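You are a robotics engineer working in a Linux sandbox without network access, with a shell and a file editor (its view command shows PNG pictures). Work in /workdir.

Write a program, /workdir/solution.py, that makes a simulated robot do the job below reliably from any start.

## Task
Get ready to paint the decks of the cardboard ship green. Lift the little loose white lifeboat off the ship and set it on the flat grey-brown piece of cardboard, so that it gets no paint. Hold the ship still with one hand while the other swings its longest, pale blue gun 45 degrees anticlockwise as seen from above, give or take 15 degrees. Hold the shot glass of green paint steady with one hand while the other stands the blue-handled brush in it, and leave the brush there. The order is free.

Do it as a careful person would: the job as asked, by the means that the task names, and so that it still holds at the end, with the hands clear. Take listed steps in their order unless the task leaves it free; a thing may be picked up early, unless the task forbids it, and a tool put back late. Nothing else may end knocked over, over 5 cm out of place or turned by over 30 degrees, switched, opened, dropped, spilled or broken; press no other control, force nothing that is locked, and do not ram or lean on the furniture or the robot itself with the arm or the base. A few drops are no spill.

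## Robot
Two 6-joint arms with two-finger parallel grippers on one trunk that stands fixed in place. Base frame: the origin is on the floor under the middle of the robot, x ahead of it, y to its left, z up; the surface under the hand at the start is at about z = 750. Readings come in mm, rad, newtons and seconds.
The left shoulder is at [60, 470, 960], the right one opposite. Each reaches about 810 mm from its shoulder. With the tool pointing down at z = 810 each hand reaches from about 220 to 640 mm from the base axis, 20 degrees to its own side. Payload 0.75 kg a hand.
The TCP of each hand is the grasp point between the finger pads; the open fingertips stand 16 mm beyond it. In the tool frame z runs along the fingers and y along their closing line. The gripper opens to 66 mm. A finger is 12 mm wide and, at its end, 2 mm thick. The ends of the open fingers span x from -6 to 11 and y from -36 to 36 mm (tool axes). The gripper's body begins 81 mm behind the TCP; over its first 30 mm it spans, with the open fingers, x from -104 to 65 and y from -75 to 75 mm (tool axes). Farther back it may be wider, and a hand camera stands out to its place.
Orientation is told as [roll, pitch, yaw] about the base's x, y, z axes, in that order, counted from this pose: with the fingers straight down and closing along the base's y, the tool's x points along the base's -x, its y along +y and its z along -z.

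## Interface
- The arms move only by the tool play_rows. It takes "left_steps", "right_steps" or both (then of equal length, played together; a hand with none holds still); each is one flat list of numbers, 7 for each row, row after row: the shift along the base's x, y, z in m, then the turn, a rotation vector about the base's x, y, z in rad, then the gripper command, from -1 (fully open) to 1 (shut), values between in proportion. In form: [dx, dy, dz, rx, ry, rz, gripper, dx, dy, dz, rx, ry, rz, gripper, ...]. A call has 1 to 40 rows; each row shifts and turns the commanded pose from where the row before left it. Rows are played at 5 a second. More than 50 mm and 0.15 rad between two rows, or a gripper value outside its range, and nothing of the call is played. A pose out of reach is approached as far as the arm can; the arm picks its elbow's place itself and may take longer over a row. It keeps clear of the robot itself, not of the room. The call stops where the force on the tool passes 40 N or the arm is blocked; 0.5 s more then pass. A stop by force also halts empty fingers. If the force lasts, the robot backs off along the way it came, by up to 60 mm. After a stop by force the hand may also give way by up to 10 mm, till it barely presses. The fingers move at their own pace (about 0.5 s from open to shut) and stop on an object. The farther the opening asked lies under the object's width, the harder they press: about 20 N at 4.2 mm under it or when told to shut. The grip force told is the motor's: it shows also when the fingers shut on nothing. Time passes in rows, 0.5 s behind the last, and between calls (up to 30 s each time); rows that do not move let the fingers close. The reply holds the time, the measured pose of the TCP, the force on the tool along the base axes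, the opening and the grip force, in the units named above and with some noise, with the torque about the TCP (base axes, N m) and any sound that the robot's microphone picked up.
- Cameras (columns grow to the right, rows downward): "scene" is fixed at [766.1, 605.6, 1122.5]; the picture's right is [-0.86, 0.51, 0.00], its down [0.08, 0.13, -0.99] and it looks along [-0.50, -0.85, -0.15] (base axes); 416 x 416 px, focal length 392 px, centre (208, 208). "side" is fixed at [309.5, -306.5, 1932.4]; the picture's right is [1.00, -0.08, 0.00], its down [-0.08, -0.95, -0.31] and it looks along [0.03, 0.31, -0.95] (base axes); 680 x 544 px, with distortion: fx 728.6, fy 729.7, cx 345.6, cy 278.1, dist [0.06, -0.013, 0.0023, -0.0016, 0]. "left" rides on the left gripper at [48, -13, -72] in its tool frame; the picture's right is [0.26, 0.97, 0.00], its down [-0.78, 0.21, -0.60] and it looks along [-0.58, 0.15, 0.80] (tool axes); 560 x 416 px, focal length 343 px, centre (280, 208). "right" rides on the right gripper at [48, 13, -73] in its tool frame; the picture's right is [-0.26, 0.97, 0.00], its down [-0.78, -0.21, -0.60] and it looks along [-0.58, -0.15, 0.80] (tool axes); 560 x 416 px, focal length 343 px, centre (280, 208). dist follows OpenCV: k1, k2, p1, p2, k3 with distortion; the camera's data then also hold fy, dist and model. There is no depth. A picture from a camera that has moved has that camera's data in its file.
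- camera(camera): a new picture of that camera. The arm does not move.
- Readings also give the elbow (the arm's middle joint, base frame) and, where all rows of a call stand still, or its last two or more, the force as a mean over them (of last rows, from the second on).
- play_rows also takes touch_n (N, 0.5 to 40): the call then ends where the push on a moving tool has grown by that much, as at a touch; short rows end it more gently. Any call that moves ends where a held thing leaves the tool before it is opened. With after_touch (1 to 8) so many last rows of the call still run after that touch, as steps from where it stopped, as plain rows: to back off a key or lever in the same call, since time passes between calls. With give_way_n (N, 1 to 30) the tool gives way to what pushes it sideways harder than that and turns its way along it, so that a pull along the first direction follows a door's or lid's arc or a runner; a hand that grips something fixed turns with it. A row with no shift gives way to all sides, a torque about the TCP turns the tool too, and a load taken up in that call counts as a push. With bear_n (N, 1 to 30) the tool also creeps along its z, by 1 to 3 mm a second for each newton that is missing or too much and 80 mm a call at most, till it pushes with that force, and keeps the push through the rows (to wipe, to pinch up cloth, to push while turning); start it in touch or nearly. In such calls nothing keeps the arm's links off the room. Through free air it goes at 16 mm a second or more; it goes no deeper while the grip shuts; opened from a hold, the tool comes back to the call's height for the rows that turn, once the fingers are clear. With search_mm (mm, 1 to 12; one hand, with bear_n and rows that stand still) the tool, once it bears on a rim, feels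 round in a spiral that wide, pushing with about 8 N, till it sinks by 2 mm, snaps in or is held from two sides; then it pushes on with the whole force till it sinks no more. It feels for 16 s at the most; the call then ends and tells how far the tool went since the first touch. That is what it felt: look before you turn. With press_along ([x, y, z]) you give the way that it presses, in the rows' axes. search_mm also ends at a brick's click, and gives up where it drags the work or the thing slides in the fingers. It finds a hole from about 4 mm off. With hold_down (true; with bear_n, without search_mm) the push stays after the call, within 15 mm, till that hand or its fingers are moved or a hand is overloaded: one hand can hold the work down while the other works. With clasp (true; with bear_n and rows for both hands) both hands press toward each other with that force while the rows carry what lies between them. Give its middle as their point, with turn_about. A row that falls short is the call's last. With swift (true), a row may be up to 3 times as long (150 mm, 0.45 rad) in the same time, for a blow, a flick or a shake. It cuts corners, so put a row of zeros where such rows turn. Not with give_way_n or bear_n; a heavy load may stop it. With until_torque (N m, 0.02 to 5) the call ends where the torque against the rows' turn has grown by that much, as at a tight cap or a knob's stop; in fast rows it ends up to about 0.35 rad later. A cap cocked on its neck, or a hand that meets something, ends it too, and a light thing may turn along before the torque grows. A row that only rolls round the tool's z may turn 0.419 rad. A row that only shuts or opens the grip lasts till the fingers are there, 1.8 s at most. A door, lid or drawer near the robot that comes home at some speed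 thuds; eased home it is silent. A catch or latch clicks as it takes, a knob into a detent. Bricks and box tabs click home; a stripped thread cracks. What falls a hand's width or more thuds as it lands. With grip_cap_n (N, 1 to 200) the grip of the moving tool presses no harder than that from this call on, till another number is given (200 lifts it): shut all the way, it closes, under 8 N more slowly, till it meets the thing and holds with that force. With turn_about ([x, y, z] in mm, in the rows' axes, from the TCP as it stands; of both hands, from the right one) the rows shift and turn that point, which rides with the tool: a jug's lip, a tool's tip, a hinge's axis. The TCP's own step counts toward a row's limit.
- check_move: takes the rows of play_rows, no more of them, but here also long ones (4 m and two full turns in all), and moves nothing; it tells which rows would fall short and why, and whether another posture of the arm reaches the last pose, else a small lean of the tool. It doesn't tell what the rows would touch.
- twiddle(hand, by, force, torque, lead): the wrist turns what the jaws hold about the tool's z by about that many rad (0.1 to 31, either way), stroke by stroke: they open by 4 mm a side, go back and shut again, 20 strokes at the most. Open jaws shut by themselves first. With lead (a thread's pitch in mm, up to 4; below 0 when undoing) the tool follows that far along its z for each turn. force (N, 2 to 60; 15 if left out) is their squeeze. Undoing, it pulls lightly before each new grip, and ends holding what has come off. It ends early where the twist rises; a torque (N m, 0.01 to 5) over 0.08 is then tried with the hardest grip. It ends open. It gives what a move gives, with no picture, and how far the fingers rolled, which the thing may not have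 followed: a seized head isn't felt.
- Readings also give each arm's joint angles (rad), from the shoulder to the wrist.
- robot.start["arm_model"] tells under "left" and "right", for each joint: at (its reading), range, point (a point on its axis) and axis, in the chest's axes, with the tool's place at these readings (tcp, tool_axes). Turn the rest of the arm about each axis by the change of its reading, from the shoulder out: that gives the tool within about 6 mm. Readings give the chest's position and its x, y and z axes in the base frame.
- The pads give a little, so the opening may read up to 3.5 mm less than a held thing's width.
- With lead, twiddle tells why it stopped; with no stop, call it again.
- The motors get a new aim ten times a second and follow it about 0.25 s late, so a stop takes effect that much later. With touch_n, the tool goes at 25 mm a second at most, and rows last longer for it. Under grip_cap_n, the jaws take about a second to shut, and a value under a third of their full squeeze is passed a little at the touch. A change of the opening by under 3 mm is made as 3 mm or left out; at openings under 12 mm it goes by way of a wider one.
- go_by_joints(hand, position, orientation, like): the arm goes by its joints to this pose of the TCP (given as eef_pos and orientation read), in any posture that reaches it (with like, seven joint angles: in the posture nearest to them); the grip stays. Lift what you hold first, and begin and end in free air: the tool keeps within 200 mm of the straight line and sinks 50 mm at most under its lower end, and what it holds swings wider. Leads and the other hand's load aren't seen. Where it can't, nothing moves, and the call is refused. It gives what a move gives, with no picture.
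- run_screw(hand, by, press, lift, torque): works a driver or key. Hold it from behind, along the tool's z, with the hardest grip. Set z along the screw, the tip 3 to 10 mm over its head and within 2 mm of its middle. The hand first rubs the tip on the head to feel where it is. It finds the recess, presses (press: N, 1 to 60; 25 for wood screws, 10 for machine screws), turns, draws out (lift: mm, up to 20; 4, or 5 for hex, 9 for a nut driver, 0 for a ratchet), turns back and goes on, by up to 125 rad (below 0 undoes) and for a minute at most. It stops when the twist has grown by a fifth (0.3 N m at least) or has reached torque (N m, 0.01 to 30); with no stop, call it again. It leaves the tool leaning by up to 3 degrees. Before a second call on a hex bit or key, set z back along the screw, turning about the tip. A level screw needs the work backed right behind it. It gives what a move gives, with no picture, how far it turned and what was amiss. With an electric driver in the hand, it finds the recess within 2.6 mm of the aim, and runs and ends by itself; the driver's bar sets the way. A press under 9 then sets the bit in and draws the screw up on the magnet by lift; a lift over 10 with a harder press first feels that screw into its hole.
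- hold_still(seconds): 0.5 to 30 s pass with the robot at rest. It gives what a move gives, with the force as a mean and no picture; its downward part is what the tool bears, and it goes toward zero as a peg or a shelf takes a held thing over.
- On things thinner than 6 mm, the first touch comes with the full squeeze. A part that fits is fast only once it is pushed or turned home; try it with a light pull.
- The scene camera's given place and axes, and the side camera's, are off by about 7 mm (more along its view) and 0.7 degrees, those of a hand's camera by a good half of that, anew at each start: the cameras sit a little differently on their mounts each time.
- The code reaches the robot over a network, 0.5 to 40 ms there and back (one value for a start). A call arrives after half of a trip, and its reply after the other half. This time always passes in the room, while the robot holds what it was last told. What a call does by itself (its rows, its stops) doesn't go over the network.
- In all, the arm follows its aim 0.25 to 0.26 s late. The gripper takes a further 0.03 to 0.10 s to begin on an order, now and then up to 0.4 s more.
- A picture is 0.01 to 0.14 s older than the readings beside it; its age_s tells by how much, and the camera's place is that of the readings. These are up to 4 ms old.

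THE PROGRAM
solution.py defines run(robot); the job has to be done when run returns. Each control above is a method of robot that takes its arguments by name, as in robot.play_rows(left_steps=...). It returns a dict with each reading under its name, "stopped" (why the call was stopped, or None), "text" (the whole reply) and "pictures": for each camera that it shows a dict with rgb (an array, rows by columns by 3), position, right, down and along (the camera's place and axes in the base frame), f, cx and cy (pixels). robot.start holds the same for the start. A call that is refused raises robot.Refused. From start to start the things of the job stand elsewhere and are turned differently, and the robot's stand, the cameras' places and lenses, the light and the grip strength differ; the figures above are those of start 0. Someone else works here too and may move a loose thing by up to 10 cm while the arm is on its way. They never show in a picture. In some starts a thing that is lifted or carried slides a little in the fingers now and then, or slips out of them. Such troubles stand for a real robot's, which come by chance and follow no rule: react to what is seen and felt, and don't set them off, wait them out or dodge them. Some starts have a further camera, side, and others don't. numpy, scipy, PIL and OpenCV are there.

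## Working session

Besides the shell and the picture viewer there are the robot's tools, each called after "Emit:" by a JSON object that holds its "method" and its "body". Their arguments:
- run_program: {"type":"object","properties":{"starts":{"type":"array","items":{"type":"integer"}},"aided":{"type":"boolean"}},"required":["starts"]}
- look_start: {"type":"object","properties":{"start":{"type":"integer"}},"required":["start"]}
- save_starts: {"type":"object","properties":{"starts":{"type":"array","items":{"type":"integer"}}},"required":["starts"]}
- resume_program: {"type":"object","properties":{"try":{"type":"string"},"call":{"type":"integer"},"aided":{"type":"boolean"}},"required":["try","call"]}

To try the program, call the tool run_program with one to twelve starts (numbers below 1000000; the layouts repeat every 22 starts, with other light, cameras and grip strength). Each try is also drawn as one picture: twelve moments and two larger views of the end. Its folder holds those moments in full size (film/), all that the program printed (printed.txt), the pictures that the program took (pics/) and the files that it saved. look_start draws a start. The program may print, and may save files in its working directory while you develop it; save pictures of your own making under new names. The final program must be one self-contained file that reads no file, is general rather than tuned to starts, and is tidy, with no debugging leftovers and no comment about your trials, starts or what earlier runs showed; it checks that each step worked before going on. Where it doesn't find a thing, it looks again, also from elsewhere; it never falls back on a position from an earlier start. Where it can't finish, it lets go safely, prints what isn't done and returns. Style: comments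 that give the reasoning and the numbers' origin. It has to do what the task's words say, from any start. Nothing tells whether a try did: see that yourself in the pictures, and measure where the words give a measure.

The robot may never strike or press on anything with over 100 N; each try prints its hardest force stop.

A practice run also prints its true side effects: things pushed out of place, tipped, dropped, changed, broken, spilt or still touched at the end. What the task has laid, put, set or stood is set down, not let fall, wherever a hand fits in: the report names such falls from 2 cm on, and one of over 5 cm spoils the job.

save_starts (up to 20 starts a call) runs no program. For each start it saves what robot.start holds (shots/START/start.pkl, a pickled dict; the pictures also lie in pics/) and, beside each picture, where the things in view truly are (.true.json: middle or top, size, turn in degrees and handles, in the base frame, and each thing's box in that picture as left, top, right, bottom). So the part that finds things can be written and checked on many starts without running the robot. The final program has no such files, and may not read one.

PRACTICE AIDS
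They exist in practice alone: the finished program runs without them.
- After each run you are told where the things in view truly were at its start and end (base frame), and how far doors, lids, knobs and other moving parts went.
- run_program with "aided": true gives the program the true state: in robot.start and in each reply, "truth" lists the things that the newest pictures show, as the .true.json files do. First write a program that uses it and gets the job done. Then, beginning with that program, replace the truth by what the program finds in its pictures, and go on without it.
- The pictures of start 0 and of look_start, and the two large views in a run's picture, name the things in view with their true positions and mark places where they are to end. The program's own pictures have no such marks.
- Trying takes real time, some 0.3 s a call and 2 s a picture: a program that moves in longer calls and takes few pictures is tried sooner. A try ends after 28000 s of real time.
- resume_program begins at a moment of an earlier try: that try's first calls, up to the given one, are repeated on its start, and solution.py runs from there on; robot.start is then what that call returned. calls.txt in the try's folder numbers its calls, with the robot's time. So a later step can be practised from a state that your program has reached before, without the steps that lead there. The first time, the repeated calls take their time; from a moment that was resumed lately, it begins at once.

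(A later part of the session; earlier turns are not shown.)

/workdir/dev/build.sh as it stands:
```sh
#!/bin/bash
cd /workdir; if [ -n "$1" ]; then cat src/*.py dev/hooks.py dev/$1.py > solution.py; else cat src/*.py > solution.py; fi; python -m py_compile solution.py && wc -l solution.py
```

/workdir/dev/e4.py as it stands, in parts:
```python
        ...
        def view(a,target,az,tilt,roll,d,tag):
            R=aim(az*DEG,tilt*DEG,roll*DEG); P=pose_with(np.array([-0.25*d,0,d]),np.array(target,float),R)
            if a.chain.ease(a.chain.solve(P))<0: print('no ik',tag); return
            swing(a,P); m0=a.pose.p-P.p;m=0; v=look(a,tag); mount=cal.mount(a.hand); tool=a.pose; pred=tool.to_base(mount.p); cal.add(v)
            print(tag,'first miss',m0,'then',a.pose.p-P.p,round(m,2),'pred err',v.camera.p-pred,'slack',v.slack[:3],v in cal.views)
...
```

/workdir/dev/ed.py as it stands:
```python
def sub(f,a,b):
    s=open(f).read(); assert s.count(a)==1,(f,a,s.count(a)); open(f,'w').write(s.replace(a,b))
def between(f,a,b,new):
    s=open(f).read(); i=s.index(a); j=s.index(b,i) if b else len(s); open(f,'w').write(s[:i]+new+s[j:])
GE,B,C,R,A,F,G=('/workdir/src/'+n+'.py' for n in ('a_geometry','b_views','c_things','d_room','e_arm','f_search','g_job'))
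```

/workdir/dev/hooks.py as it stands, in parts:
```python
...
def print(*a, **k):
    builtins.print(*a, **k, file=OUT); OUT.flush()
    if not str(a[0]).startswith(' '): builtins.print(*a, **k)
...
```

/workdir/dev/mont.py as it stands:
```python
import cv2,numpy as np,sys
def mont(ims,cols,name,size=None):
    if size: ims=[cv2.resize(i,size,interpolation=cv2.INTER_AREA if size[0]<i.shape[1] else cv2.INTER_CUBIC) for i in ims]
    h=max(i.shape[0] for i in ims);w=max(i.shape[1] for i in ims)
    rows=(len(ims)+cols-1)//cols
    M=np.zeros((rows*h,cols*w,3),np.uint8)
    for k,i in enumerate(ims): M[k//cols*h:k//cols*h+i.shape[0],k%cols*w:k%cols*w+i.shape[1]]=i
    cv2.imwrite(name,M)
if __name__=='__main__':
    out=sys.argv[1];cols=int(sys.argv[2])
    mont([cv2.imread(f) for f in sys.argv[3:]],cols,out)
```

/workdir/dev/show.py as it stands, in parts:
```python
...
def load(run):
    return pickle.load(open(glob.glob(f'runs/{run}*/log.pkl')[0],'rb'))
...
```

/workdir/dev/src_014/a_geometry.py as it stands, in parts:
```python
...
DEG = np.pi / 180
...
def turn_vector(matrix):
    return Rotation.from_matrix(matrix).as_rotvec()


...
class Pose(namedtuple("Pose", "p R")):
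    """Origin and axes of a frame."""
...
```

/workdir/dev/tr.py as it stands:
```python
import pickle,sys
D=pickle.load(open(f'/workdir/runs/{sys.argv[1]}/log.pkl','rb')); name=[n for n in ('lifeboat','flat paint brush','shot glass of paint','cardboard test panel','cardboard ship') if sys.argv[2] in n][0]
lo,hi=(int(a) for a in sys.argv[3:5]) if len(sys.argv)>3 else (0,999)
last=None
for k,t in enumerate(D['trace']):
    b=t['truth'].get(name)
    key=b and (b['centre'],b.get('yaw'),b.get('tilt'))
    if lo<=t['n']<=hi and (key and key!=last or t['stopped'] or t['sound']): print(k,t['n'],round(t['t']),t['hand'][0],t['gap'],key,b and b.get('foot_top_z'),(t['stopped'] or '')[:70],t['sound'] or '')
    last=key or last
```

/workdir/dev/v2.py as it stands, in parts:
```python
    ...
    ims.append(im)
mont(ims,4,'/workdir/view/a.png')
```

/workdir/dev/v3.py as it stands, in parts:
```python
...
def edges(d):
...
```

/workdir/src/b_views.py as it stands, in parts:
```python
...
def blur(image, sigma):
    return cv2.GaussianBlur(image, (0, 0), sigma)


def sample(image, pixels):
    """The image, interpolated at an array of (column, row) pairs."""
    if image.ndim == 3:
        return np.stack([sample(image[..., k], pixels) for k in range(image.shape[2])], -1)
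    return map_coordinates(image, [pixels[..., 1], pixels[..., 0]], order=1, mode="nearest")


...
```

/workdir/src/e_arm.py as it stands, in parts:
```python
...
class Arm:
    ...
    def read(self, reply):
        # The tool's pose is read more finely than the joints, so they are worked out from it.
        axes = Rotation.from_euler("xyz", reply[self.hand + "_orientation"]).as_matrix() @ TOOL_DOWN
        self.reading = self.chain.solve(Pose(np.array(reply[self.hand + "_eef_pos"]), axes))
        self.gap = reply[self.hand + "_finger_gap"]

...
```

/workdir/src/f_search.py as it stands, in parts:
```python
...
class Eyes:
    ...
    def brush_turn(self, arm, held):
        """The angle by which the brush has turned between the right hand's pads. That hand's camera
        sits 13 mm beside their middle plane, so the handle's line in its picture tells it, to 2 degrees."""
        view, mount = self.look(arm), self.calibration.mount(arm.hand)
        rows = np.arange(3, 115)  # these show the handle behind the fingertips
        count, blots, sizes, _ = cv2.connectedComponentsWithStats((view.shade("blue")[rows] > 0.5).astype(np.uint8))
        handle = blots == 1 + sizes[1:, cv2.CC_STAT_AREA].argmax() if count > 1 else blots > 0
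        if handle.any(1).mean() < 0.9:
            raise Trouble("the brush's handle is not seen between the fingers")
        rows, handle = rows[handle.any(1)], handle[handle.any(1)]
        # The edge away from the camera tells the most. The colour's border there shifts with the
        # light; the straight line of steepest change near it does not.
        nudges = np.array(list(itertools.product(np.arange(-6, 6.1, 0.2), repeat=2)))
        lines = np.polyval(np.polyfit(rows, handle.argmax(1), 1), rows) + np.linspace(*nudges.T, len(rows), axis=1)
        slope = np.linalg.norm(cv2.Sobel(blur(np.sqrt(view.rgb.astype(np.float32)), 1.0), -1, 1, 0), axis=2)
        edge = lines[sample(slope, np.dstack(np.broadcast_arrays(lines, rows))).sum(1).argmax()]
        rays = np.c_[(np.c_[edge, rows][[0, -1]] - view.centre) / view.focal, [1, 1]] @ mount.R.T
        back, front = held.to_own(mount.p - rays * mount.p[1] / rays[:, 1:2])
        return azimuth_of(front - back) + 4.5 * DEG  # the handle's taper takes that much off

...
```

```bash
cd /workdir; python dev/tr.py 017_start34 brush 20 30 | cut -c1-200; cat runs/017_start34/dev.txt | tail -15
```

```text
130 21 233 r 6.3 ([398.0, -104.0, 754.0], 85.0, 0) [749.0, 758.0]  
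131 21 235 r 6.3 ([399.0, -103.0, 785.0], 85.0, 0) [781.0, 789.0]  
132 21 237 r 6.3 ([397.0, -102.0, 814.0], 85.0, 1) [809.0, 820.0]  
133 21 239 l 66.1 ([398.0, -102.0, 815.0], 85.0, 1) [810.0, 821.0]  
134 21 241 l 66.1 ([398.0, -102.0, 816.0], 85.0, 1) [810.0, 822.0]  
135 21 243 l 66.1 ([398.0, -102.0, 817.0], 85.0, 1) [811.0, 822.0]  
136 21 245 l 66.1 ([398.0, -101.0, 817.0], 85.0, 1) [811.0, 823.0]  
137 21 246 l 66.1 ([398.0, -101.0, 818.0], 85.0, 1) [811.0, 824.0]  
138 22 248 l 66.1 ([399.0, -101.0, 818.0], 85.0, 1) [812.0, 824.0]  
139 22 250 l 66.1 ([399.0, -101.0, 819.0], 85.0, 1) [812.0, 825.0]  
141 22 254 l 66.1 ([399.0, -101.0, 820.0], 85.0, 1) [813.0, 826.0]  
142 22 256 l 66.1 ([399.0, -100.0, 820.0], 85.0, 2) [814.0, 827.0]  
144 22 259 l 66.1 ([399.0, -100.0, 821.0], 85.0, 2) [814.0, 827.0]  
145 22 263 l 38.8 ([399.0, -100.0, 821.0], 86.0, 2) [815.0, 828.0]  
146 22 264 r 6.3 ([411.0, -89.0, 916.0], 86.0, 12) [892.0, 939.0]  
147 22 267 r 6.3 ([418.0, -27.0, 924.0], 42.0, 27) [898.0, 950.0]  
148 22 269 r 6.3 ([426.0, 37.0, 942.0], 11.0, 55) [898.0, 986.0]  
149 22 271 r 6.3 ([436.0, 83.0, 962.0], -4.0, 76) [859.0, 1065.0]  
150 22 272 r 6.3 ([448.0, 119.0, 977.0], -93.0, 89) [851.0, 1104.0]  
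151 22 274 r 6.3 ([448.0, 120.0, 978.0], -101.0, 89) [851.0, 1104.0]  
152 23 276 r 6.3 ([446.0, 121.0, 948.0], -94.0, 83) [822.0, 1074.0]  
153 23 277 r 6.3 ([447.0, 122.0, 933.0], -89.0, 83) [807.0, 1059.0]  
154 23 279 r 6.3 ([448.0, 122.0, 920.0], -88.0, 83) [794.0, 1046.0]  
155 23 280 r 6.3 ([448.0, 122.0, 912.0], -90.0, 83) [786.0, 1038.0]  
156 23 281 r 6.3 ([448.0, 122.0, 907.0], -90.0, 83) [781.0, 1033.0]  
157 23 282 l 38.8 ([448.0, 121.0, 906.0], -91.0, 83) [780.0, 1032.0]  
158 24 284 r 6.3 ([438.0, 121.0, 895.0], -56.0, 83) [769.0, 1021.0]  
159 24 286 r 6.3 ([428.0, 122.0, 894.0], -35.0, 83) [769.0, 1019.0]  
160 24 288 r 6.3 ([420.0, 122.0, 892.0], -25.0, 83) [769.0, 1015.0]  
161 24 289 r 6.3 ([413.0, 121.0, 887.0], -21.0, 84) [766.0, 1009.0]  
162 24 291 r 6.3 ([403.0, 121.0, 883.0], -17.0, 84) [765.0, 1001.0]  
163 24 293 r 6.3 ([397.0, 121.0, 880.0], -14.0, 84) [765.0, 996.0]  
164 24 294 r 6.3 ([396.0, 121.0, 880.0], -14.0, 84) [765.0, 995.0]  
165 24 295 r 14.3 ([396.0, 138.0, 865.0], -23.0, 57) [757.0, 973.0]  
173 24 308 l 65.8 ([396.0, 138.0, 864.0], -23.0, 57) [756.0, 972.0]  
 18:gun f0.63 f0.67 f0.67 d[0.2 0.2] 0
 19:brush s0.56 f0.66 f0.81 d[-0.7  0.2] 0
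 20:brush s0.52 f0.66 f0.78 d[ 1.8 -0.4] 0
 approach right [-0.8 -0.2 -0.3] bias [ 0.4 -0.   0.1]
 hold brush 6.3
 hold brush 6.3
 21:glass s0.60 f0.78 d[-0.8  1.8] 0
 approach left [ 0.3  0.2 -0.5] bias [ 0.1  0.1 -0.2]
 hold glass 38.8
 22:brush_turn 6.7
 approach right [-0.1  0.3  0.5] bias [ 0.3  0.  -0.2]
 23:brush_shift f0.47 [ 0.   0.  -5.6]
 approach right [0.2 0.1 1.5] bias [ 0.3  0.  -0.2]
 24:brush_shift f0.49 [ 2.7 -0.  -7.9]
All three steps are done and checked.
```

```bash
cd /workdir/dev; cat > v5.py <<'E'
from lib import *
exec(open('v3.py').read().split('res={}')[0].split('\n',1)[1])
ims=[]
for d in [d for d in data if d['run'][4:] in('start34','start33','start29') or d['run']=='015_start12' and d['k']==25]:
    rows,sides=edges(d); s=5
    im=np.clip((d['rgb'][:,:,::-1]/255.)**0.6*255,0,255).astype(np.uint8)[:150,190:320]
    im=cv2.resize(im,None,fx=s,fy=s,interpolation=cv2.INTER_NEAREST)
    for e in sides:
        for x,y in zip(e[::4],rows[::4]): cv2.circle(im,(int((x-190+.5)*s),int((y+.5)*s)),1,(0,0,255),-1)
    cv2.putText(im,d['run'][9:],(5,20),0,0.6,(0,255,255),2)
    ims.append(im); print(d['run'],d['mount'][0],turn_vector(d['mount'][1])/DEG)
mont(ims,2,'/workdir/view/a.png')
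E
python v5.py
```

```text
015_start12 [ 51.59  13.44 -73.74] [-25.52 -33.29 100.79]
017_start29 [ 52.21  11.62 -78.49] [-25.37 -33.56 100.71]
017_start33 [ 44.12  14.99 -72.64] [-25.65 -33.42 100.93]
017_start34 [ 44.66   8.08 -65.76] [-25.39 -33.43 100.52]
```

View /workdir/view/a.png

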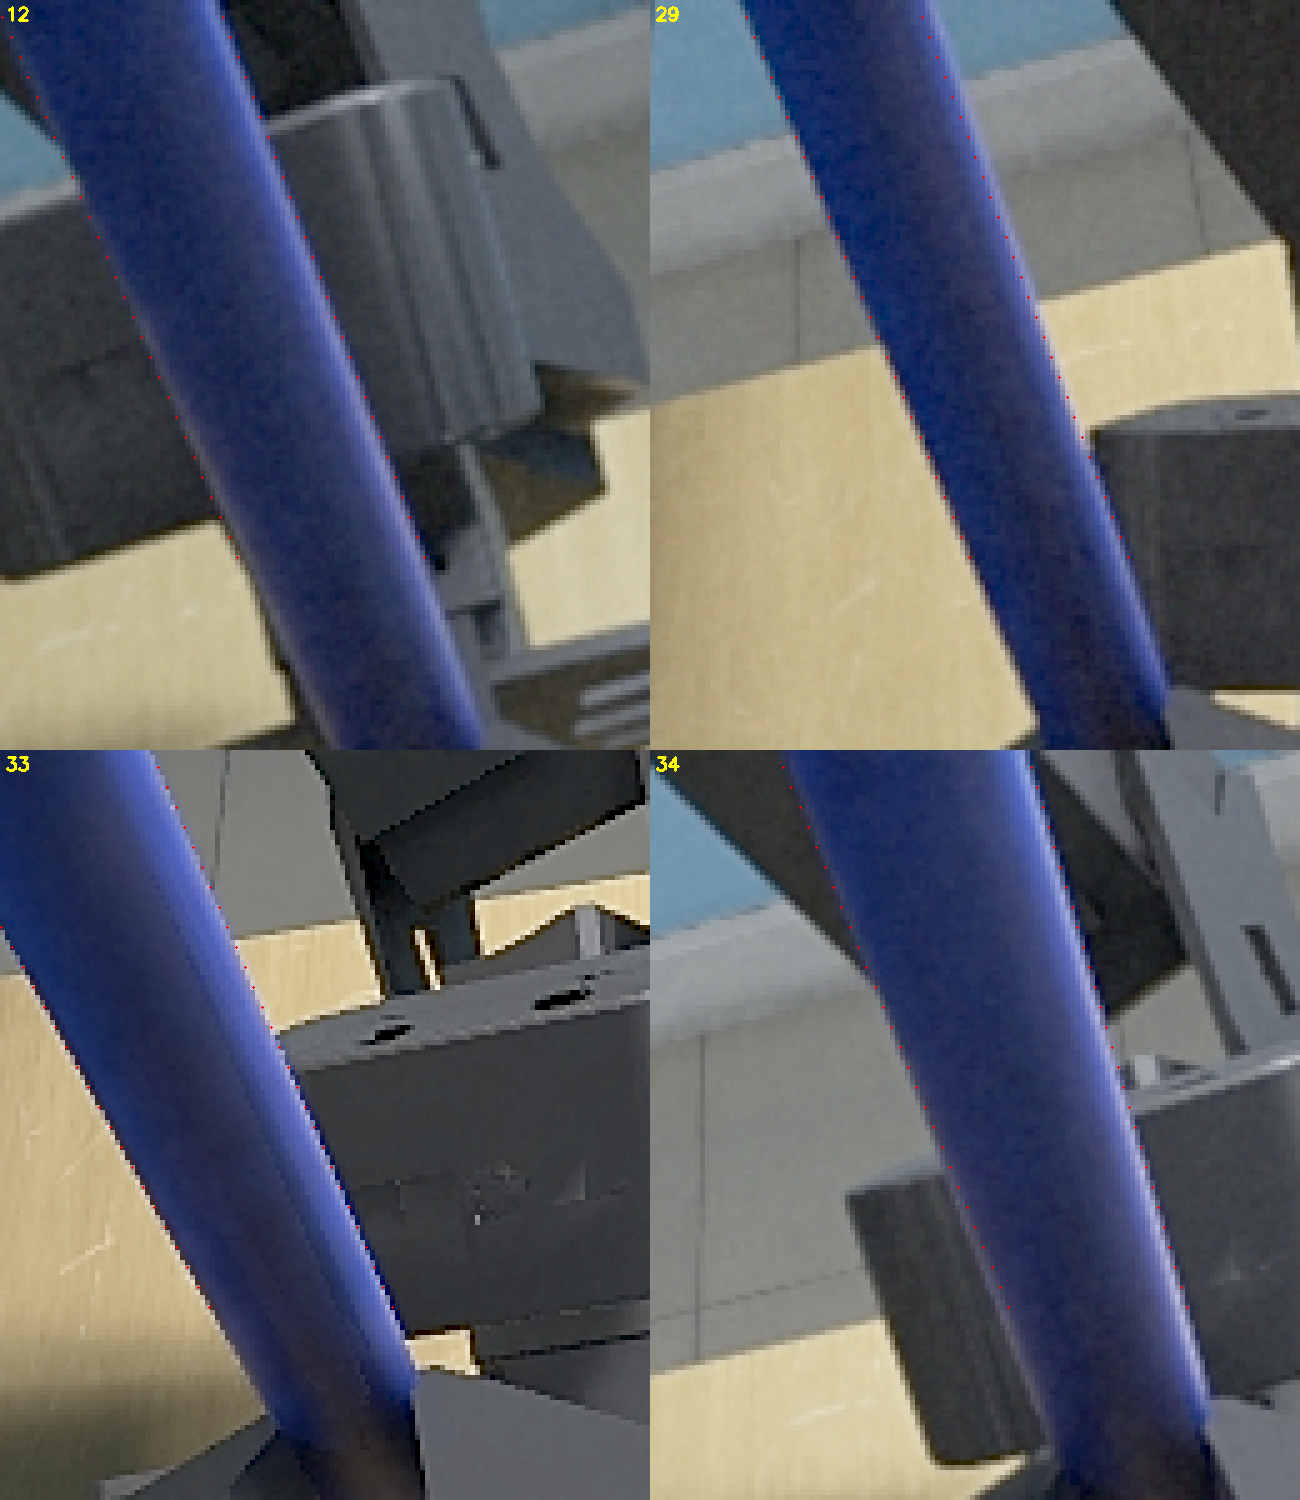

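```bash
cd /workdir/dev; cat > v6.py <<'E'
from lib import *
data=pickle.load(open('turnset.pkl','rb'))
def est(d,power,sig,root,hi=115):
    log=np.log(d['rgb'].astype(np.float32)+6)-d['wood']
    lg=blur(log,0.8); gb=lg[...,1]-lg[...,2]
    rows=np.arange(3,hi)
    count, blots, sizes, _ = cv2.connectedComponentsWithStats((gb[rows]<-0.9).astype(np.uint8))
    handle = blots == 1 + sizes[1:, cv2.CC_STAT_AREA].argmax()
    rows, handle = rows[handle.any(1)], handle[handle.any(1)]
    im=d['rgb'].astype(np.float32)**root if root else log
    slope = np.linalg.norm(cv2.Sobel(blur(im, sig), -1, 1, 0), axis=2)**power
    nudges = np.array(list(itertools.product(np.arange(-6, 6.1, 0.2), repeat=2)))
    lines = np.polyval(np.polyfit(rows, handle.argmax(1), 1), rows) + np.linspace(*nudges.T, len(rows), axis=1)
    e=lines[sample(slope, np.dstack(np.broadcast_arrays(lines, rows))).sum(1).argmax()]
    m=Pose(*d['mount']); rays=np.c_[(np.c_[e,rows][[0,-1]]-[279.5,207.5])/d['f'],[1,1]]@m.R.T
    n=np.cross(*rays); return np.arctan(n[0]/n[2])/DEG-{'start30':10,'start33':32}.get(d['run'][4:],25)
for p in ((1,1,.5),(2,1,.5),(3,1,.5),(2,.7,.5),(2,1,1),(1,1,1),(2,.7,1),(1,.7,1),(1,.5,.5)):
    a=np.array([est(d,*p) for d in data]); m=np.median(a); print(p,round(m,1),a.std().round(2),np.sort(a-m)[[0,1,2,-3,-2,-1]].round(1))
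E
python v6.py
```

```text
(1, 1, 0.5) -4.8 1.31 [-2.9 -2.8 -2.3  1.8  2.1  8.2]
(2, 1, 0.5) -4.7 1.33 [-5.2 -2.8 -2.4  1.8  2.   6.9]
(3, 1, 0.5) -4.6 1.55 [-5.3 -2.9 -2.8  1.8  4.9  9.2]
(2, 0.7, 0.5) -4.6 1.28 [-5.3 -2.3 -2.2  1.5  1.7  6.4]
(2, 1, 1) -4.7 1.08 [-4.3 -2.5 -1.7  1.7  1.8  3.4]
(1, 1, 1) -4.8 1.06 [-3.2 -2.6 -2.4  1.7  1.7  3.8]
(2, 0.7, 1) -4.8 1.02 [-4.2 -2.1 -1.6  1.9  2.   2.9]
(1, 0.7, 1) -4.8 0.98 [-3.2 -2.6 -2.1  1.6  1.8  3.5]
(1, 0.5, 0.5) -4.8 1.2 [-2.8 -2.5 -2.   1.7  1.8  7.1]
```

```bash
cd /workdir/dev; cat > e1.py <<'E'
from ed import *
sub(F,'blur(np.sqrt(view.rgb.astype(np.float32)), 1.0)','blur(view.rgb.astype(np.float32), 0.7)')
sub(F,"4.5 * DEG  # the handle's taper","4.8 * DEG  # the handle's taper")
sub(F,"tells it, to 2 degrees.","tells it, to 3 degrees.")
E
python e1.py; cd ..; dev/build.sh r1; cat dev/bt.py | head -80
```

```text
1693 solution.py
from lib import *
import time
def loadset(f='/workdir/dev/boatset.pkl'):
    S=pickle.load(open(f,'rb'))
    for s in S:
        e=s['e']; v=View(e['hand'],e['pic'],e['joints'],e['gap']); v.camera=Pose(*s['cam']); v.wood=s['wood']; v.free=s['free']; s['v']=v
        for k in ('P','ship','panel'): s[k]=Pose(*s[k])
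        v.cache={}
    return S
_ef=View.edge_field
def ef(self,sigma):
    k=round(sigma*4)/4
    if k not in self.cache: self.cache[k]=_ef(self,k)
    return self.cache[k]
View.edge_field=ef
class Hull(Edges):
    def __init__(self,top,bottom,roll,per=4,slant=1,low=1):
        rolled=turn(np.array([roll,0,0]))
        top,bottom=top@rolled.T,bottom@rolled.T
        both=np.r_[top,bottom]; shift=[0,(both[:,1].max()+both[:,1].min())/2,both[:,2].min()]
        top,bottom=top-shift,bottom-shift
        sides=np.cross(bottom-top,np.roll(top,-1,0)-top); up=rolled[:,2]
        E=[];N=[];W=[]
        for k in range(6):
            E+=[(top[k-1],top[k]),(bottom[k-1],bottom[k]),(top[k],bottom[k])]
            N+=[(sides[k-1],up),(sides[k-1],-up),(sides[k-1],sides[k])]; W+=[1,low,slant]
        Edges.__init__(self,E,2)
        L=np.bincount(self.owners)[self.owners]
        self.normals=np.array(N)[self.owners]; self.w=np.array(W)[self.owners]*L**-per
    def shown(self,view,field,origins,axes):
        u,angle,_=self.laid(view,origins,axes)
        found=lookup(field,u)
        sight=(view.camera.p-origins[:,0])@axes
        w=self.w*(np.maximum(sight@self.normals[:,0].T,sight@self.normals[:,1].T)>0)
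        return len(self.points)*((found[...,0]*np.cos(2*angle)+found[...,1]*np.sin(2*angle))*w).sum(1)/w.sum(1)
def hexagon(bow,sh,st,tip,w,z): return np.array([(bow,0,z),(sh,w,z),(st,w,z),(tip,0,z),(st,-w,z),(sh,-w,z)])
if __name__=='__main__':
    S=[s for s in loadset() if s['vis']]
    x=np.array([23.2,13,-20.5,-22.7,8, 19,11,-17.5,-19,4.75,10])
    def mk(x,roll): return Hull(hexagon(*x[:5],x[10]),hexagon(*x[5:10],0),roll,0)
    for s in S:
        s['roll']=0
        if s['tilt']>50: s['roll']=72*DEG
        s['P'],s['f']=mk(x,s['roll']).fit([s['v']],s['P'],(4,4),8*DEG,.6)
    print(np.array([s['f'] for s in S]))
    def tot(x):
        M={r:mk(x,r) for r in (0,72*DEG)}
        return np.mean([M[s['roll']].fit([s['v']],s['P'],(.3,.3),0,.3)[1] for s in S])
    best=tot(x)
    for st in (.8,.8,.4,.4):
        for k in range(11):
            for d in (st,-st):
                y=x.copy(); y[k]+=d; f=tot(y)
                if f>best: best,x=f,y; break
        for s in S: s['P'],s['f']=mk(x,s['roll']).fit([s['v']],s['P'],(1,1),2*DEG,.5)
        best=tot(x); print(best,x)
    pickle.dump({(s['r'],s['n']):tuple(s['P']) for s in S},open('boatposes.pkl','wb'))
```

Emit:
{"method": "run_program", "body": {"starts": [39,40,41,42,43,44,45,46,47,48,49,50], "aided": true}}

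```text
start 39: the program ran to its end; ended at 326 s after 209 calls; force stops 0; side effects: none; picture: runs/018_start39/film.png
truly, at the start (base frame, mm): lifeboat middle [570.0, -118.0, 806.0], turned -90.0 degrees; cardboard test panel middle [258.0, 78.0, 751.0], turned 65.0 degrees; cardboard ship middle [585.0, 34.0, 843.0], turned -96.0 degrees; gun turret middle [593.0, 121.0, 849.0], turned to 0.0 degrees (shut 0.0, open 70.0); shot glass of paint middle [398.0, 113.0, 775.0], turned -75.0 degrees; flat paint brush middle [444.0, -147.0, 754.0], turned 76.0 degrees; red flag middle [584.0, 12.0, 938.0], turned -96.0 degrees
truly, at the end (base frame, mm): lifeboat middle [258.0, 80.0, 757.0], turned -52.0 degrees; cardboard test panel middle [258.0, 78.0, 751.0], turned 65.0 degrees; cardboard ship middle [585.0, 34.0, 843.0], turned -96.0 degrees; gun turret middle [583.0, 118.0, 849.0], turned to 43.5 degrees (shut 0.0, open 70.0); shot glass of paint middle [402.0, 113.0, 775.0], turned -75.0 degrees; flat paint brush middle [349.0, 107.0, 867.0], turned 7.0 degrees; round paint brush middle [465.0, -496.0, 753.0], turned 88.0 degrees; red paint pot cap middle [560.0, -515.0, 798.0], turned -90.0 degrees; empty shot glass middle [540.0, -425.0, 775.0], turned -90.0 degrees; red paint pot middle [560.0, -515.0, 775.0], turned -90.0 degrees; sponge middle [505.0, -325.0, 766.0]
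truly, parts that move: gun turret turns from 0 (shut) to 70 (open) degrees: 0 at the start, 0 to 43.6 on the way, 43.5 at the end; lamp arm turns from 0 (shut) to 35 (open) degrees: 0 at the start, 0 to 0 on the way, 0 at the end
All three steps are done and checked.

start 40: the program ran to its end; ended at 343 s after 212 calls; force stops 0; side effects: none; picture: runs/018_start40/film.png
truly, at the start (base frame, mm): lifeboat middle [520.0, -168.0, 806.0], turned -90.0 degrees; cardboard test panel middle [279.0, -201.0, 751.0], turned 27.0 degrees; cardboard ship middle [535.0, -16.0, 843.0], turned -96.0 degrees; gun turret middle [543.0, 71.0, 849.0], turned to 0.0 degrees (shut 0.0, open 70.0); shot glass of paint middle [352.0, 37.0, 775.0], turned -4.0 degrees; flat paint brush middle [409.0, -163.0, 754.0], turned 83.0 degrees; red flag middle [534.0, -38.0, 938.0], turned -96.0 degrees; sponge middle [455.0, -375.0, 766.0]
truly, at the end (base frame, mm): lifeboat middle [278.0, -199.0, 757.0], turned -70.0 degrees; cardboard test panel middle [279.0, -201.0, 751.0], turned 27.0 degrees; cardboard ship middle [535.0, -16.0, 843.0], turned -96.0 degrees; gun turret middle [533.0, 68.0, 849.0], turned to 42.1 degrees (shut 0.0, open 70.0); shot glass of paint middle [355.0, 36.0, 775.0], turned -3.0 degrees; flat paint brush middle [304.0, 19.0, 864.0], turned 22.0 degrees; round paint brush middle [415.0, -546.0, 753.0], turned 88.0 degrees; red paint pot cap middle [510.0, -565.0, 798.0], turned -90.0 degrees; empty shot glass middle [490.0, -475.0, 775.0], turned -90.0 degrees; sponge middle [455.0, -375.0, 766.0]; red paint pot middle [510.0, -565.0, 775.0], turned -90.0 degrees; rinse jar middle [590.0, -410.0, 792.0], turned -90.0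 degrees; lamp arm middle [634.0, 368.0, 1353.0], turned to 0.0 degrees (shut 0.0, open 35.0); grey paint pot cap middle [620.0, -550.0, 798.0], turned -90.0 degrees
truly, parts that move: gun turret turns from 0 (shut) to 70 (open) degrees: 0 at the start, -0.1 to 42.1 on the way, 42.1 at the end; lamp arm turns from 0 (shut) to 35 (open) degrees: 0 at the start, 0 to 0 on the way, 0 at the end
All three steps are done and checked.

start 41: the program ran to its end; ended at 334 s after 211 calls; force stops 0; side effects: none; picture: runs/018_start41/film.png
truly, at the start (base frame, mm): lifeboat middle [520.0, -118.0, 806.0], turned -90.0 degrees; cardboard test panel middle [228.0, 76.0, 751.0], turned -20.0 degrees; cardboard ship middle [535.0, 34.0, 843.0], turned -96.0 degrees; gun turret middle [543.0, 121.0, 849.0], turned to 0.0 degrees (shut 0.0, open 70.0); shot glass of paint middle [393.0, 155.0, 775.0], turned -23.0 degrees; flat paint brush middle [410.0, -113.0, 754.0], turned 83.0 degrees; dryer switch middle [515.0, -716.0, 800.0], slid to -0.0 (shut 0.0, open 22.0); red flag middle [534.0, 12.0, 938.0], turned -96.0 degrees; red paint pot cap middle [510.0, -515.0, 798.0], turned -90.0 degrees; hair dryer middle [536.0, -673.0, 778.0], turned -90.0 degrees; round paint brush middle [415.0, -496.0, 753.0], turned 88.0 degrees; red paint pot middle [510.0, -515.0, 775.0], turned -90.0 degrees; empty shot glass middle [490.0, -425.0, 775.0], turned -90.0 degrees; grey paint pot cap middle [620.0, -500.0, 798.0], turned -90.0 degrees; glue gun trigger middle [521.0, -940.0, 764.0], slid to -0.0 (shut 0.0, open 11.0); grey paint pot middle [620.0, -500.0, 775.0], turned -90.0 degrees
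truly, at the end (base frame, mm): lifeboat middle [228.0, 76.0, 757.0], turned -54.0 degrees; cardboard test panel middle [228.0, 76.0, 751.0], turned -20.0 degrees; cardboard ship middle [534.0, 34.0, 843.0], turned -95.0 degrees; gun turret middle [531.0, 117.0, 849.0], turned to 45.2 degrees (shut 0.0, open 70.0); shot glass of paint middle [396.0, 154.0, 775.0], turned -24.0 degrees; flat paint brush middle [343.0, 149.0, 867.0], turned 5.0 degrees; round paint brush middle [415.0, -496.0, 753.0], turned 88.0 degrees; red paint pot cap middle [510.0, -515.0, 798.0], turned -90.0 degrees; empty shot glass middle [490.0, -425.0, 775.0], turned -90.0 degrees; red paint pot middle [510.0, -515.0, 775.0], turned -90.0 degrees; sponge middle [455.0, -325.0, 766.0]; lamp arm middle [634.0, 419.0, 1353.0], turned to 0.0 degrees (shut 0.0, open 35.0); dryer switch middle [515.0, -716.0, 800.0], slid to -0.0 (shut 0.0, open 22.0); grey paint pot cap middle [620.0, -500.0, 798.0], turned -90.0 degrees; rinse jar middle [590.0, -360.0, 792.0], turned -90.0 degrees
truly, parts that move: gun turret turns from 0 (shut) to 70 (open) degrees: 0 at the start, -0.1 to 45.2 on the way, 45.2 at the end; dryer switch slides from 0 (shut) to 22 (open) mm: -0 at the start, -0 to -0 on the way, -0 at the end; glue gun trigger slides from 0 (shut) to 11 (open) mm: -0 at the start, -0 to -0 on the way, -0 at the end; lamp arm turns from 0 (shut) to 35 (open) degrees: 0 at the start, 0 to 0 on the way, 0 at the end
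All three steps are done and checked.

start 42: the program ran to its end; ended at 330 s after 210 calls; force stops 0; side effects: none; picture: runs/018_start42/film.png
truly, at the start (base frame, mm): lifeboat middle [520.0, -168.0, 806.0], turned -90.0 degrees; cardboard test panel middle [282.0, 43.0, 751.0], turned -41.0 degrees; cardboard ship middle [535.0, -16.0, 843.0], turned -96.0 degrees; gun turret middle [543.0, 71.0, 849.0], turned to 0.0 degrees (shut 0.0, open 70.0); shot glass of paint middle [396.0, 84.0, 775.0], turned -161.0 degrees; flat paint brush middle [409.0, -163.0, 754.0], turned 83.0 degrees; red flag middle [534.0, -38.0, 938.0], turned -96.0 degrees
truly, at the end (base frame, mm): lifeboat middle [281.0, 44.0, 757.0], turned -56.0 degrees; cardboard test panel middle [283.0, 44.0, 751.0], turned -41.0 degrees; cardboard ship middle [536.0, -16.0, 843.0], turned -95.0 degrees; gun turret middle [533.0, 68.0, 849.0], turned to 45.8 degrees (shut 0.0, open 70.0); shot glass of paint middle [399.0, 84.0, 775.0], turned -160.0 degrees; flat paint brush middle [346.0, 86.0, 867.0], turned -3.0 degrees; round paint brush middle [415.0, -546.0, 753.0], turned 88.0 degrees; red paint pot cap middle [510.0, -565.0, 798.0], turned -90.0 degrees; empty shot glass middle [490.0, -475.0, 775.0], turned -90.0 degrees; sponge middle [455.0, -375.0, 766.0]; red paint pot middle [510.0, -565.0, 775.0], turned -90.0 degrees; rinse jar middle [590.0, -410.0, 792.0], turned -90.0 degrees; lamp arm middle [634.0, 368.0, 1353.0], turned to 0.0 degrees (shut 0.0, open 35.0); grey paint pot cap middle [620.0, -550.0, 798.0], turned -90.0 degrees
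truly, parts that move: gun turret turns from 0 (shut) to 70 (open) degrees: 0 at the start, -0.1 to 45.8 on the way, 45.8 at the end; lamp arm turns from 0 (shut) to 35 (open) degrees: 0 at the start, 0 to 0 on the way, 0 at the end
All three steps are done and checked.

start 43: the program ran to its end; ended at 332 s after 210 calls; force stops 0; side effects: none; picture: runs/018_start43/film.png
truly, at the start (base frame, mm): lifeboat middle [570.0, -118.0, 806.0], turned -90.0 degrees; cardboard test panel middle [259.0, -48.0, 751.0], turned -15.0 degrees; cardboard ship middle [585.0, 34.0, 843.0], turned -96.0 degrees; gun turret middle [593.0, 121.0, 849.0], turned to 0.0 degrees (shut 0.0, open 70.0); shot glass of paint middle [336.0, 94.0, 775.0], turned 99.0 degrees; flat paint brush middle [338.0, -172.0, 754.0], turned 7.0 degrees; red flag middle [584.0, 12.0, 938.0], turned -96.0 degrees
truly, at the end (base frame, mm): lifeboat middle [257.0, -50.0, 757.0], turned -57.0 degrees; cardboard test panel middle [259.0, -48.0, 751.0], turned -15.0 degrees; cardboard ship middle [586.0, 34.0, 843.0], turned -95.0 degrees; gun turret middle [583.0, 118.0, 849.0], turned to 43.4 degrees (shut 0.0, open 70.0); shot glass of paint middle [339.0, 92.0, 775.0], turned 99.0 degrees; flat paint brush middle [287.0, 84.0, 868.0], turned 10.0 degrees; round paint brush middle [465.0, -496.0, 753.0], turned 88.0 degrees; red paint pot cap middle [560.0, -515.0, 798.0], turned -90.0 degrees; empty shot glass middle [540.0, -425.0, 775.0], turned -90.0 degrees; red paint pot middle [560.0, -515.0, 775.0], turned -90.0 degrees; sponge middle [505.0, -325.0, 766.0]
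truly, parts that move: gun turret turns from 0 (shut) to 70 (open) degrees: 0 at the start, 0 to 43.4 on the way, 43.4 at the end; lamp arm turns from 0 (shut) to 35 (open) degrees: 0 at the start, 0 to 0 on the way, 0 at the end; dryer switch slides from 0 (shut) to 22 (open) mm: -0 at the start, -0 to -0 on the way, -0 at the end
All three steps are done and checked.

start 44: the program ran to its end; ended at 332 s after 211 calls; force stops 0; side effects: none; picture: runs/018_start44/film.png
truly, at the start (base frame, mm): lifeboat middle [570.0, -118.0, 806.0], turned -90.0 degrees; cardboard test panel middle [235.0, 43.0, 751.0], turned -88.0 degrees; cardboard ship middle [585.0, 34.0, 843.0], turned -96.0 degrees; gun turret middle [593.0, 121.0, 849.0], turned to 0.0 degrees (shut 0.0, open 70.0); shot glass of paint middle [416.0, 53.0, 775.0], turned -105.0 degrees; flat paint brush middle [459.0, -113.0, 754.0], turned 83.0 degrees; dryer switch middle [565.0, -716.0, 800.0], slid to -0.0 (shut 0.0, open 22.0); red flag middle [584.0, 12.0, 938.0], turned -96.0 degrees; red paint pot cap middle [560.0, -515.0, 798.0], turned -90.0 degrees; round paint brush middle [465.0, -496.0, 753.0], turned 88.0 degrees; hair dryer middle [586.0, -673.0, 778.0], turned -90.0 degrees; red paint pot middle [560.0, -515.0, 775.0], turned -90.0 degrees; glue gun trigger middle [571.0, -940.0, 764.0], slid to -0.0 (shut 0.0, open 11.0); empty shot glass middle [540.0, -425.0, 775.0], turned -90.0 degrees
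truly, at the end (base frame, mm): lifeboat middle [235.0, 41.0, 757.0], turned -54.0 degrees; cardboard test panel middle [235.0, 43.0, 751.0], turned -88.0 degrees; cardboard ship middle [585.0, 34.0, 843.0], turned -96.0 degrees; gun turret middle [583.0, 117.0, 849.0], turned to 45.5 degrees (shut 0.0, open 70.0); shot glass of paint middle [416.0, 52.0, 775.0], turned -105.0 degrees; flat paint brush middle [363.0, 45.0, 868.0], turned 8.0 degrees; round paint brush middle [465.0, -496.0, 753.0], turned 88.0 degrees; red paint pot cap middle [560.0, -515.0, 798.0], turned -90.0 degrees; empty shot glass middle [540.0, -425.0, 775.0], turned -90.0 degrees; red paint pot middle [560.0, -515.0, 775.0], turned -90.0 degrees; sponge middle [505.0, -325.0, 766.0]
truly, parts that move: gun turret turns from 0 (shut) to 70 (open) degrees: 0 at the start, 0 to 45.6 on the way, 45.5 at the end; dryer switch slides from 0 (shut) to 22 (open) mm: -0 at the start, -0 to -0 on the way, -0 at the end; glue gun trigger slides from 0 (shut) to 11 (open) mm: -0 at the start, -0 to -0 on the way, -0 at the end; lamp arm turns from 0 (shut) to 35 (open) degrees: 0 at the start, 0 to 0 on the way, 0 at the end
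All three steps are done and checked.

start 45: the program ran to its end; ended at 329 s after 207 calls; force stops 0; side effects: none; picture: runs/018_start45/film.png
truly, at the start (base frame, mm): lifeboat middle [570.0, -168.0, 806.0], turned -90.0 degrees; cardboard test panel middle [295.0, -187.0, 751.0], turned -91.0 degrees; cardboard ship middle [585.0, -16.0, 843.0], turned -96.0 degrees; gun turret middle [593.0, 71.0, 849.0], turned to 0.0 degrees (shut 0.0, open 70.0); shot glass of paint middle [409.0, 24.0, 775.0], turned -75.0 degrees; flat paint brush middle [429.0, -181.0, 754.0], turned 87.0 degrees; red flag middle [584.0, -38.0, 938.0], turned -96.0 degrees; sponge middle [505.0, -375.0, 766.0]; empty shot glass middle [540.0, -475.0, 775.0], turned -90.0 degrees; rinse jar middle [640.0, -410.0, 792.0], turned -90.0 degrees
truly, at the end (base frame, mm): lifeboat middle [295.0, -189.0, 757.0], turned -67.0 degrees; cardboard test panel middle [295.0, -187.0, 751.0], turned -91.0 degrees; cardboard ship middle [585.0, -15.0, 843.0], turned -96.0 degrees; gun turret middle [582.0, 68.0, 849.0], turned to 47.8 degrees (shut 0.0, open 70.0); shot glass of paint middle [413.0, 23.0, 775.0], turned -75.0 degrees; flat paint brush middle [360.0, 23.0, 867.0], turned -2.0 degrees; round paint brush middle [465.0, -546.0, 753.0], turned 88.0 degrees; red paint pot cap middle [560.0, -565.0, 798.0], turned -90.0 degrees; empty shot glass middle [540.0, -475.0, 775.0], turned -90.0 degrees; sponge middle [505.0, -375.0, 766.0]; red paint pot middle [560.0, -565.0, 775.0], turned -90.0 degrees
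truly, parts that move: gun turret turns from 0 (shut) to 70 (open) degrees: 0 at the start, -0.1 to 47.8 on the way, 47.8 at the end; lamp arm turns from 0 (shut) to 35 (open) degrees: 0 at the start, 0 to 0 on the way, 0 at the end
All three steps are done and checked.

start 46: the program ran to its end; ended at 335 s after 210 calls; force stops 0; side effects: none; picture: runs/018_start46/film.png
truly, at the start (base frame, mm): lifeboat middle [570.0, -118.0, 806.0], turned -90.0 degrees; cardboard test panel middle [256.0, 12.0, 751.0], turned 101.0 degrees; cardboard ship middle [585.0, 34.0, 843.0], turned -96.0 degrees; gun turret middle [593.0, 121.0, 849.0], turned to 0.0 degrees (shut 0.0, open 70.0); shot glass of paint middle [391.0, 107.0, 775.0], turned 154.0 degrees; flat paint brush middle [327.0, -146.0, 754.0], turned 3.0 degrees; dryer switch middle [565.0, -716.0, 800.0], slid to -0.0 (shut 0.0, open 22.0); red flag middle [584.0, 12.0, 938.0], turned -96.0 degrees; red paint pot cap middle [560.0, -515.0, 798.0], turned -90.0 degrees; round paint brush middle [465.0, -496.0, 753.0], turned 88.0 degrees; hair dryer middle [586.0, -673.0, 778.0], turned -90.0 degrees; red paint pot middle [560.0, -515.0, 775.0], turned -90.0 degrees; empty shot glass middle [540.0, -425.0, 775.0], turned -90.0 degrees; glue gun trigger middle [571.0, -940.0, 764.0], slid to -0.0 (shut 0.0, open 11.0)
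truly, at the end (base frame, mm): lifeboat middle [253.0, 12.0, 757.0], turned -54.0 degrees; cardboard test panel middle [256.0, 12.0, 751.0], turned 101.0 degrees; cardboard ship middle [586.0, 35.0, 843.0], turned -96.0 degrees; gun turret middle [584.0, 118.0, 849.0], turned to 44.8 degrees (shut 0.0, open 70.0); shot glass of paint middle [394.0, 107.0, 775.0], turned 154.0 degrees; flat paint brush middle [340.0, 100.0, 868.0], turned 6.0 degrees; round paint brush middle [465.0, -496.0, 753.0], turned 88.0 degrees; red paint pot cap middle [560.0, -515.0, 798.0], turned -90.0 degrees; empty shot glass middle [540.0, -425.0, 775.0], turned -90.0 degrees; red paint pot middle [560.0, -515.0, 775.0], turned -90.0 degrees; sponge middle [505.0, -325.0, 766.0]
truly, parts that move: gun turret turns from 0 (shut) to 70 (open) degrees: 0 at the start, 0 to 44.8 on the way, 44.8 at the end; dryer switch slides from 0 (shut) to 22 (open) mm: -0 at the start, -0 to -0 on the way, -0 at the end; glue gun trigger slides from 0 (shut) to 11 (open) mm: -0 at the start, -0 to -0 on the way, -0 at the end; lamp arm turns from 0 (shut) to 35 (open) degrees: 0 at the start, 0 to 0 on the way, 0 at the end
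All three steps are done and checked.

start 47: the program ran to its end; ended at 337 s after 208 calls; force stops 0; side effects: none; picture: runs/018_start47/film.png
truly, at the start (base frame, mm): lifeboat middle [570.0, -218.0, 806.0], turned -90.0 degrees; cardboard test panel middle [239.0, -58.0, 751.0], turned -139.0 degrees; cardboard ship middle [585.0, -66.0, 843.0], turned -96.0 degrees; gun turret middle [593.0, 21.0, 849.0], turned to 0.0 degrees (shut 0.0, open 70.0); shot glass of paint middle [425.0, 103.0, 775.0], turned 3.0 degrees; flat paint brush middle [408.0, -245.0, 754.0], turned 73.0 degrees; red flag middle [584.0, -88.0, 938.0], turned -96.0 degrees
truly, at the end (base frame, mm): lifeboat middle [239.0, -60.0, 757.0], turned -49.0 degrees; cardboard test panel middle [239.0, -59.0, 751.0], turned -139.0 degrees; cardboard ship middle [586.0, -66.0, 843.0], turned -96.0 degrees; gun turret middle [584.0, 18.0, 849.0], turned to 44.2 degrees (shut 0.0, open 70.0); shot glass of paint middle [429.0, 102.0, 775.0], turned 3.0 degrees; flat paint brush middle [375.0, 93.0, 866.0], turned 11.0 degrees; sponge middle [505.0, -425.0, 766.0]; round paint brush middle [465.0, -596.0, 753.0], turned 88.0 degrees; empty shot glass middle [540.0, -525.0, 775.0], turned -90.0 degrees; red paint pot cap middle [560.0, -615.0, 798.0], turned -90.0 degrees; red paint pot middle [560.0, -615.0, 775.0], turned -90.0 degrees
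truly, parts that move: gun turret turns from 0 (shut) to 70 (open) degrees: 0 at the start, 0 to 44.4 on the way, 44.2 at the end; lamp arm turns from 0 (shut) to 35 (open) degrees: 0 at the start, 0 to 0 on the way, 0 at the end
All three steps are done and checked.

start 48: the program ran to its end; ended at 336 s after 215 calls; force stops 0; side effects: none; picture: runs/018_start48/film.png
truly, at the start (base frame, mm): lifeboat middle [520.0, -118.0, 806.0], turned -90.0 degrees; cardboard test panel middle [243.0, 2.0, 751.0], turned -168.0 degrees; cardboard ship middle [535.0, 34.0, 843.0], turned -96.0 degrees; gun turret middle [543.0, 121.0, 849.0], turned to 0.0 degrees (shut 0.0, open 70.0); shot glass of paint middle [383.0, 68.0, 775.0], turned -61.0 degrees; flat paint brush middle [387.0, -131.0, 754.0], turned -81.0 degrees; red flag middle [534.0, 12.0, 938.0], turned -96.0 degrees; sponge middle [455.0, -325.0, 766.0]
truly, at the end (base frame, mm): lifeboat middle [245.0, 5.0, 757.0], turned -59.0 degrees; cardboard test panel middle [243.0, 2.0, 751.0], turned -168.0 degrees; cardboard ship middle [535.0, 34.0, 843.0], turned -96.0 degrees; gun turret middle [533.0, 118.0, 849.0], turned to 43.9 degrees (shut 0.0, open 70.0); shot glass of paint middle [383.0, 67.0, 775.0], turned -61.0 degrees; flat paint brush middle [331.0, 69.0, 868.0], turned 0.0 degrees; round paint brush middle [415.0, -496.0, 753.0], turned 88.0 degrees; red paint pot cap middle [510.0, -515.0, 798.0], turned -90.0 degrees; empty shot glass middle [490.0, -425.0, 775.0], turned -90.0 degrees; red paint pot middle [510.0, -515.0, 775.0], turned -90.0 degrees; sponge middle [455.0, -325.0, 766.0]; lamp arm middle [634.0, 418.0, 1353.0], turned to 0.0 degrees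 (shut 0.0, open 35.0); grey paint pot cap middle [620.0, -500.0, 798.0], turned -90.0 degrees; rinse jar middle [590.0, -360.0, 792.0], turned -90.0 degrees
truly, parts that move: gun turret turns from 0 (shut) to 70 (open) degrees: 0 at the start, -0.1 to 44.1 on the way, 43.9 at the end; lamp arm turns from 0 (shut) to 35 (open) degrees: 0 at the start, 0 to 0 on the way, 0 at the end
All three steps are done and checked.

start 49: the program ran to its end; ended at 343 s after 212 calls; force stops 0; side effects: none; picture: runs/018_start49/film.png
truly, at the start (base frame, mm): lifeboat middle [520.0, -118.0, 806.0], turned -90.0 degrees; cardboard test panel middle [270.0, -147.0, 751.0], turned -169.0 degrees; cardboard ship middle [535.0, 34.0, 843.0], turned -96.0 degrees; gun turret middle [543.0, 121.0, 849.0], turned to 0.0 degrees (shut 0.0, open 70.0); shot glass of paint middle [336.0, 113.0, 775.0], turned -11.0 degrees; flat paint brush middle [409.0, -113.0, 754.0], turned 83.0 degrees; red flag middle [534.0, 12.0, 938.0], turned -96.0 degrees; sponge middle [455.0, -325.0, 766.0]
truly, at the end (base frame, mm): lifeboat middle [271.0, -145.0, 757.0], turned -70.0 degrees; cardboard test panel middle [270.0, -147.0, 751.0], turned -169.0 degrees; cardboard ship middle [535.0, 34.0, 843.0], turned -96.0 degrees; gun turret middle [534.0, 118.0, 849.0], turned to 43.0 degrees (shut 0.0, open 70.0); shot glass of paint middle [339.0, 112.0, 775.0], turned -12.0 degrees; flat paint brush middle [287.0, 103.0, 867.0], turned 9.0 degrees; round paint brush middle [415.0, -496.0, 753.0], turned 88.0 degrees; red paint pot cap middle [510.0, -515.0, 798.0], turned -90.0 degrees; empty shot glass middle [490.0, -425.0, 775.0], turned -90.0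 degrees; red paint pot middle [510.0, -515.0, 775.0], turned -90.0 degrees; sponge middle [455.0, -325.0, 766.0]; lamp arm middle [634.0, 418.0, 1353.0], turned to 0.0 degrees (shut 0.0, open 35.0); grey paint pot cap middle [620.0, -500.0, 798.0], turned -90.0 degrees; rinse jar middle [590.0, -360.0, 792.0], turned -90.0 degrees
truly, parts that move: gun turret turns from 0 (shut) to 70 (open) degrees: 0 at the start, 0 to 43.2 on the way, 43 at the end; lamp arm turns from 0 (shut) to 35 (open) degrees: 0 at the start, 0 to 0 on the way, 0 at the end
All three steps are done and checked.

start 50: the program ran to its end; ended at 346 s after 217 calls; force stops 0; side effects: none; picture: runs/018_start50/film.png
truly, at the start (base frame, mm): lifeboat middle [520.0, -168.0, 806.0], turned -90.0 degrees; cardboard test panel middle [233.0, -1.0, 751.0], turned -168.0 degrees; cardboard ship middle [535.0, -16.0, 843.0], turned -96.0 degrees; gun turret middle [543.0, 71.0, 849.0], turned to 0.0 degrees (shut 0.0, open 70.0); shot glass of paint middle [357.0, 138.0, 775.0], turned -162.0 degrees; flat paint brush middle [410.0, -163.0, 754.0], turned 83.0 degrees; red flag middle [534.0, -38.0, 938.0], turned -96.0 degrees
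truly, at the end (base frame, mm): lifeboat middle [235.0, 1.0, 757.0], turned -57.0 degrees; cardboard test panel middle [233.0, -1.0, 751.0], turned -168.0 degrees; cardboard ship middle [534.0, -15.0, 843.0], turned -96.0 degrees; gun turret middle [532.0, 69.0, 849.0], turned to 42.1 degrees (shut 0.0, open 70.0); shot glass of paint middle [362.0, 137.0, 775.0], turned -165.0 degrees; flat paint brush middle [309.0, 127.0, 868.0], turned 11.0 degrees; round paint brush middle [415.0, -546.0, 753.0], turned 88.0 degrees; red paint pot cap middle [510.0, -565.0, 798.0], turned -90.0 degrees; empty shot glass middle [490.0, -475.0, 775.0], turned -90.0 degrees; sponge middle [455.0, -375.0, 766.0]; red paint pot middle [510.0, -565.0, 775.0], turned -90.0 degrees; rinse jar middle [590.0, -410.0, 792.0], turned -90.0 degrees; lamp arm middle [634.0, 369.0, 1353.0], turned to 0.0 degrees (shut 0.0, open 35.0); grey paint pot cap middle [620.0, -550.0, 798.0], turned -90.0 degrees
truly, parts that move: gun turret turns from 0 (shut) to 70 (open) degrees: 0 at the start, 0 to 42.2 on the way, 42.1 at the end; lamp arm turns from 0 (shut) to 35 (open) degrees: 0 at the start, 0 to 0 on the way, 0 at the end
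All three steps are done and checked.
```

```bash
cd /workdir; python dev/sm.py 018
```

```text
39 | n25 lift g1 s0 tilt2 tip[13.0] | 15.1 | 15.1 | turn -0.2 | shift f0.43 [ 0. -0. -3.] | shift f0.49 [ 3.8  0.3 -4.5]
40 | n26 lift g1 s0 tilt15 tip[10.0] | 15.4 | 15.4 | 20:brush moved 98,23 | turn 11.1 | shift f0.37 [-2.2  0.2 -3.1] | shift f0.40 [ 2.7 -0.2 -3.7]
41 | n25 lift g2 s0 tilt2 tip[12.0] | miss r 2.2 1.4 1.8 | 15.0 | 15.0 | miss r 0.5 -0.4 -2.1 | turn 1.4 | shift f0.45 [-0.4  0.  -2.2] | shift f0.48 [ 1.9  0.7 -6.3]
42 | n25 lift g1 s0 tilt3 tip[11.0] | 15.3 | 15.1 | turn 0.1 | shift f0.41 [-0.3  0.  -3.8] | shift f0.52 [ 1.   0.2 -6.2]
43 | n25 lift g1 s2 tilt2 tip[12.0] | 15.0 | 15.0 | turn -0.2 | shift f0.44 [-0.3  0.1 -1.9] | shift f0.47 [ 2.9  0.1 -4.4]
44 | n25 lift g1 s0 tilt2 tip[11.0] | 15.0 | 15.0 | turn 0.8 | shift f0.40 [ 3.4  0.3 -3. ] | miss r 0.7 -0.4 2. | shift f0.48 [ 1.9  0.4 -4.6]
45 | n25 lift g1 s0 tilt3 tip[8.0] | 15.1 | 15.1 | turn 0.7 | miss r -0.6 -0.6 -2.5 | shift f0.57 [-0.4  0.   0. ] | shift f0.51 [ 0.1  0.3 -4.2]
46 | n25 lift g1 s0 tilt2 tip[13.0] | 15.1 | 15.1 | miss l 0. -2.8 0.2 | turn 0.7 | shift f0.33 [ 0.8  0.1 -3.7] | shift f0.49 [ 1.2  0.3 -3.2]
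47 | n25 lift g0 s0 tilt2 tip[10.0] | 15.2 | 15.2 | turn 0.4 | shift f0.46 [ 0.4 -0.  -4.5] | shift f0.48 [ 2.3  0.4 -4.7]
48 | n26 lift g0 s0 tilt3 tip[9.0] | 15.3 | 15.0 | 19:brush s0.50 f0.16 NONE | turn 0.0 | shift f0.45 [ 1.1  0.3 -4.1] | shift f0.49 [ 2.2  0.  -3.6]
49 | n26 lift g1 s1 tilt2 tip[12.0] | 15.1 | 15.1 | 20:brush moved 97,3 | turn 1.0 | shift f0.41 [ 0.7 -0.2 -5.6] | shift f0.42 [ 3.   0.3 -5.3]
50 | n26 lift g1 s0 tilt2 tip[14.0] | 13:lifeboat moved 28,11 | 15.1 | 15.1 | turn 0.1 | shift f0.43 [ 0.7 -0.2 -4.5] | shift f0.44 [ 2.9  0.4 -5.4]
```

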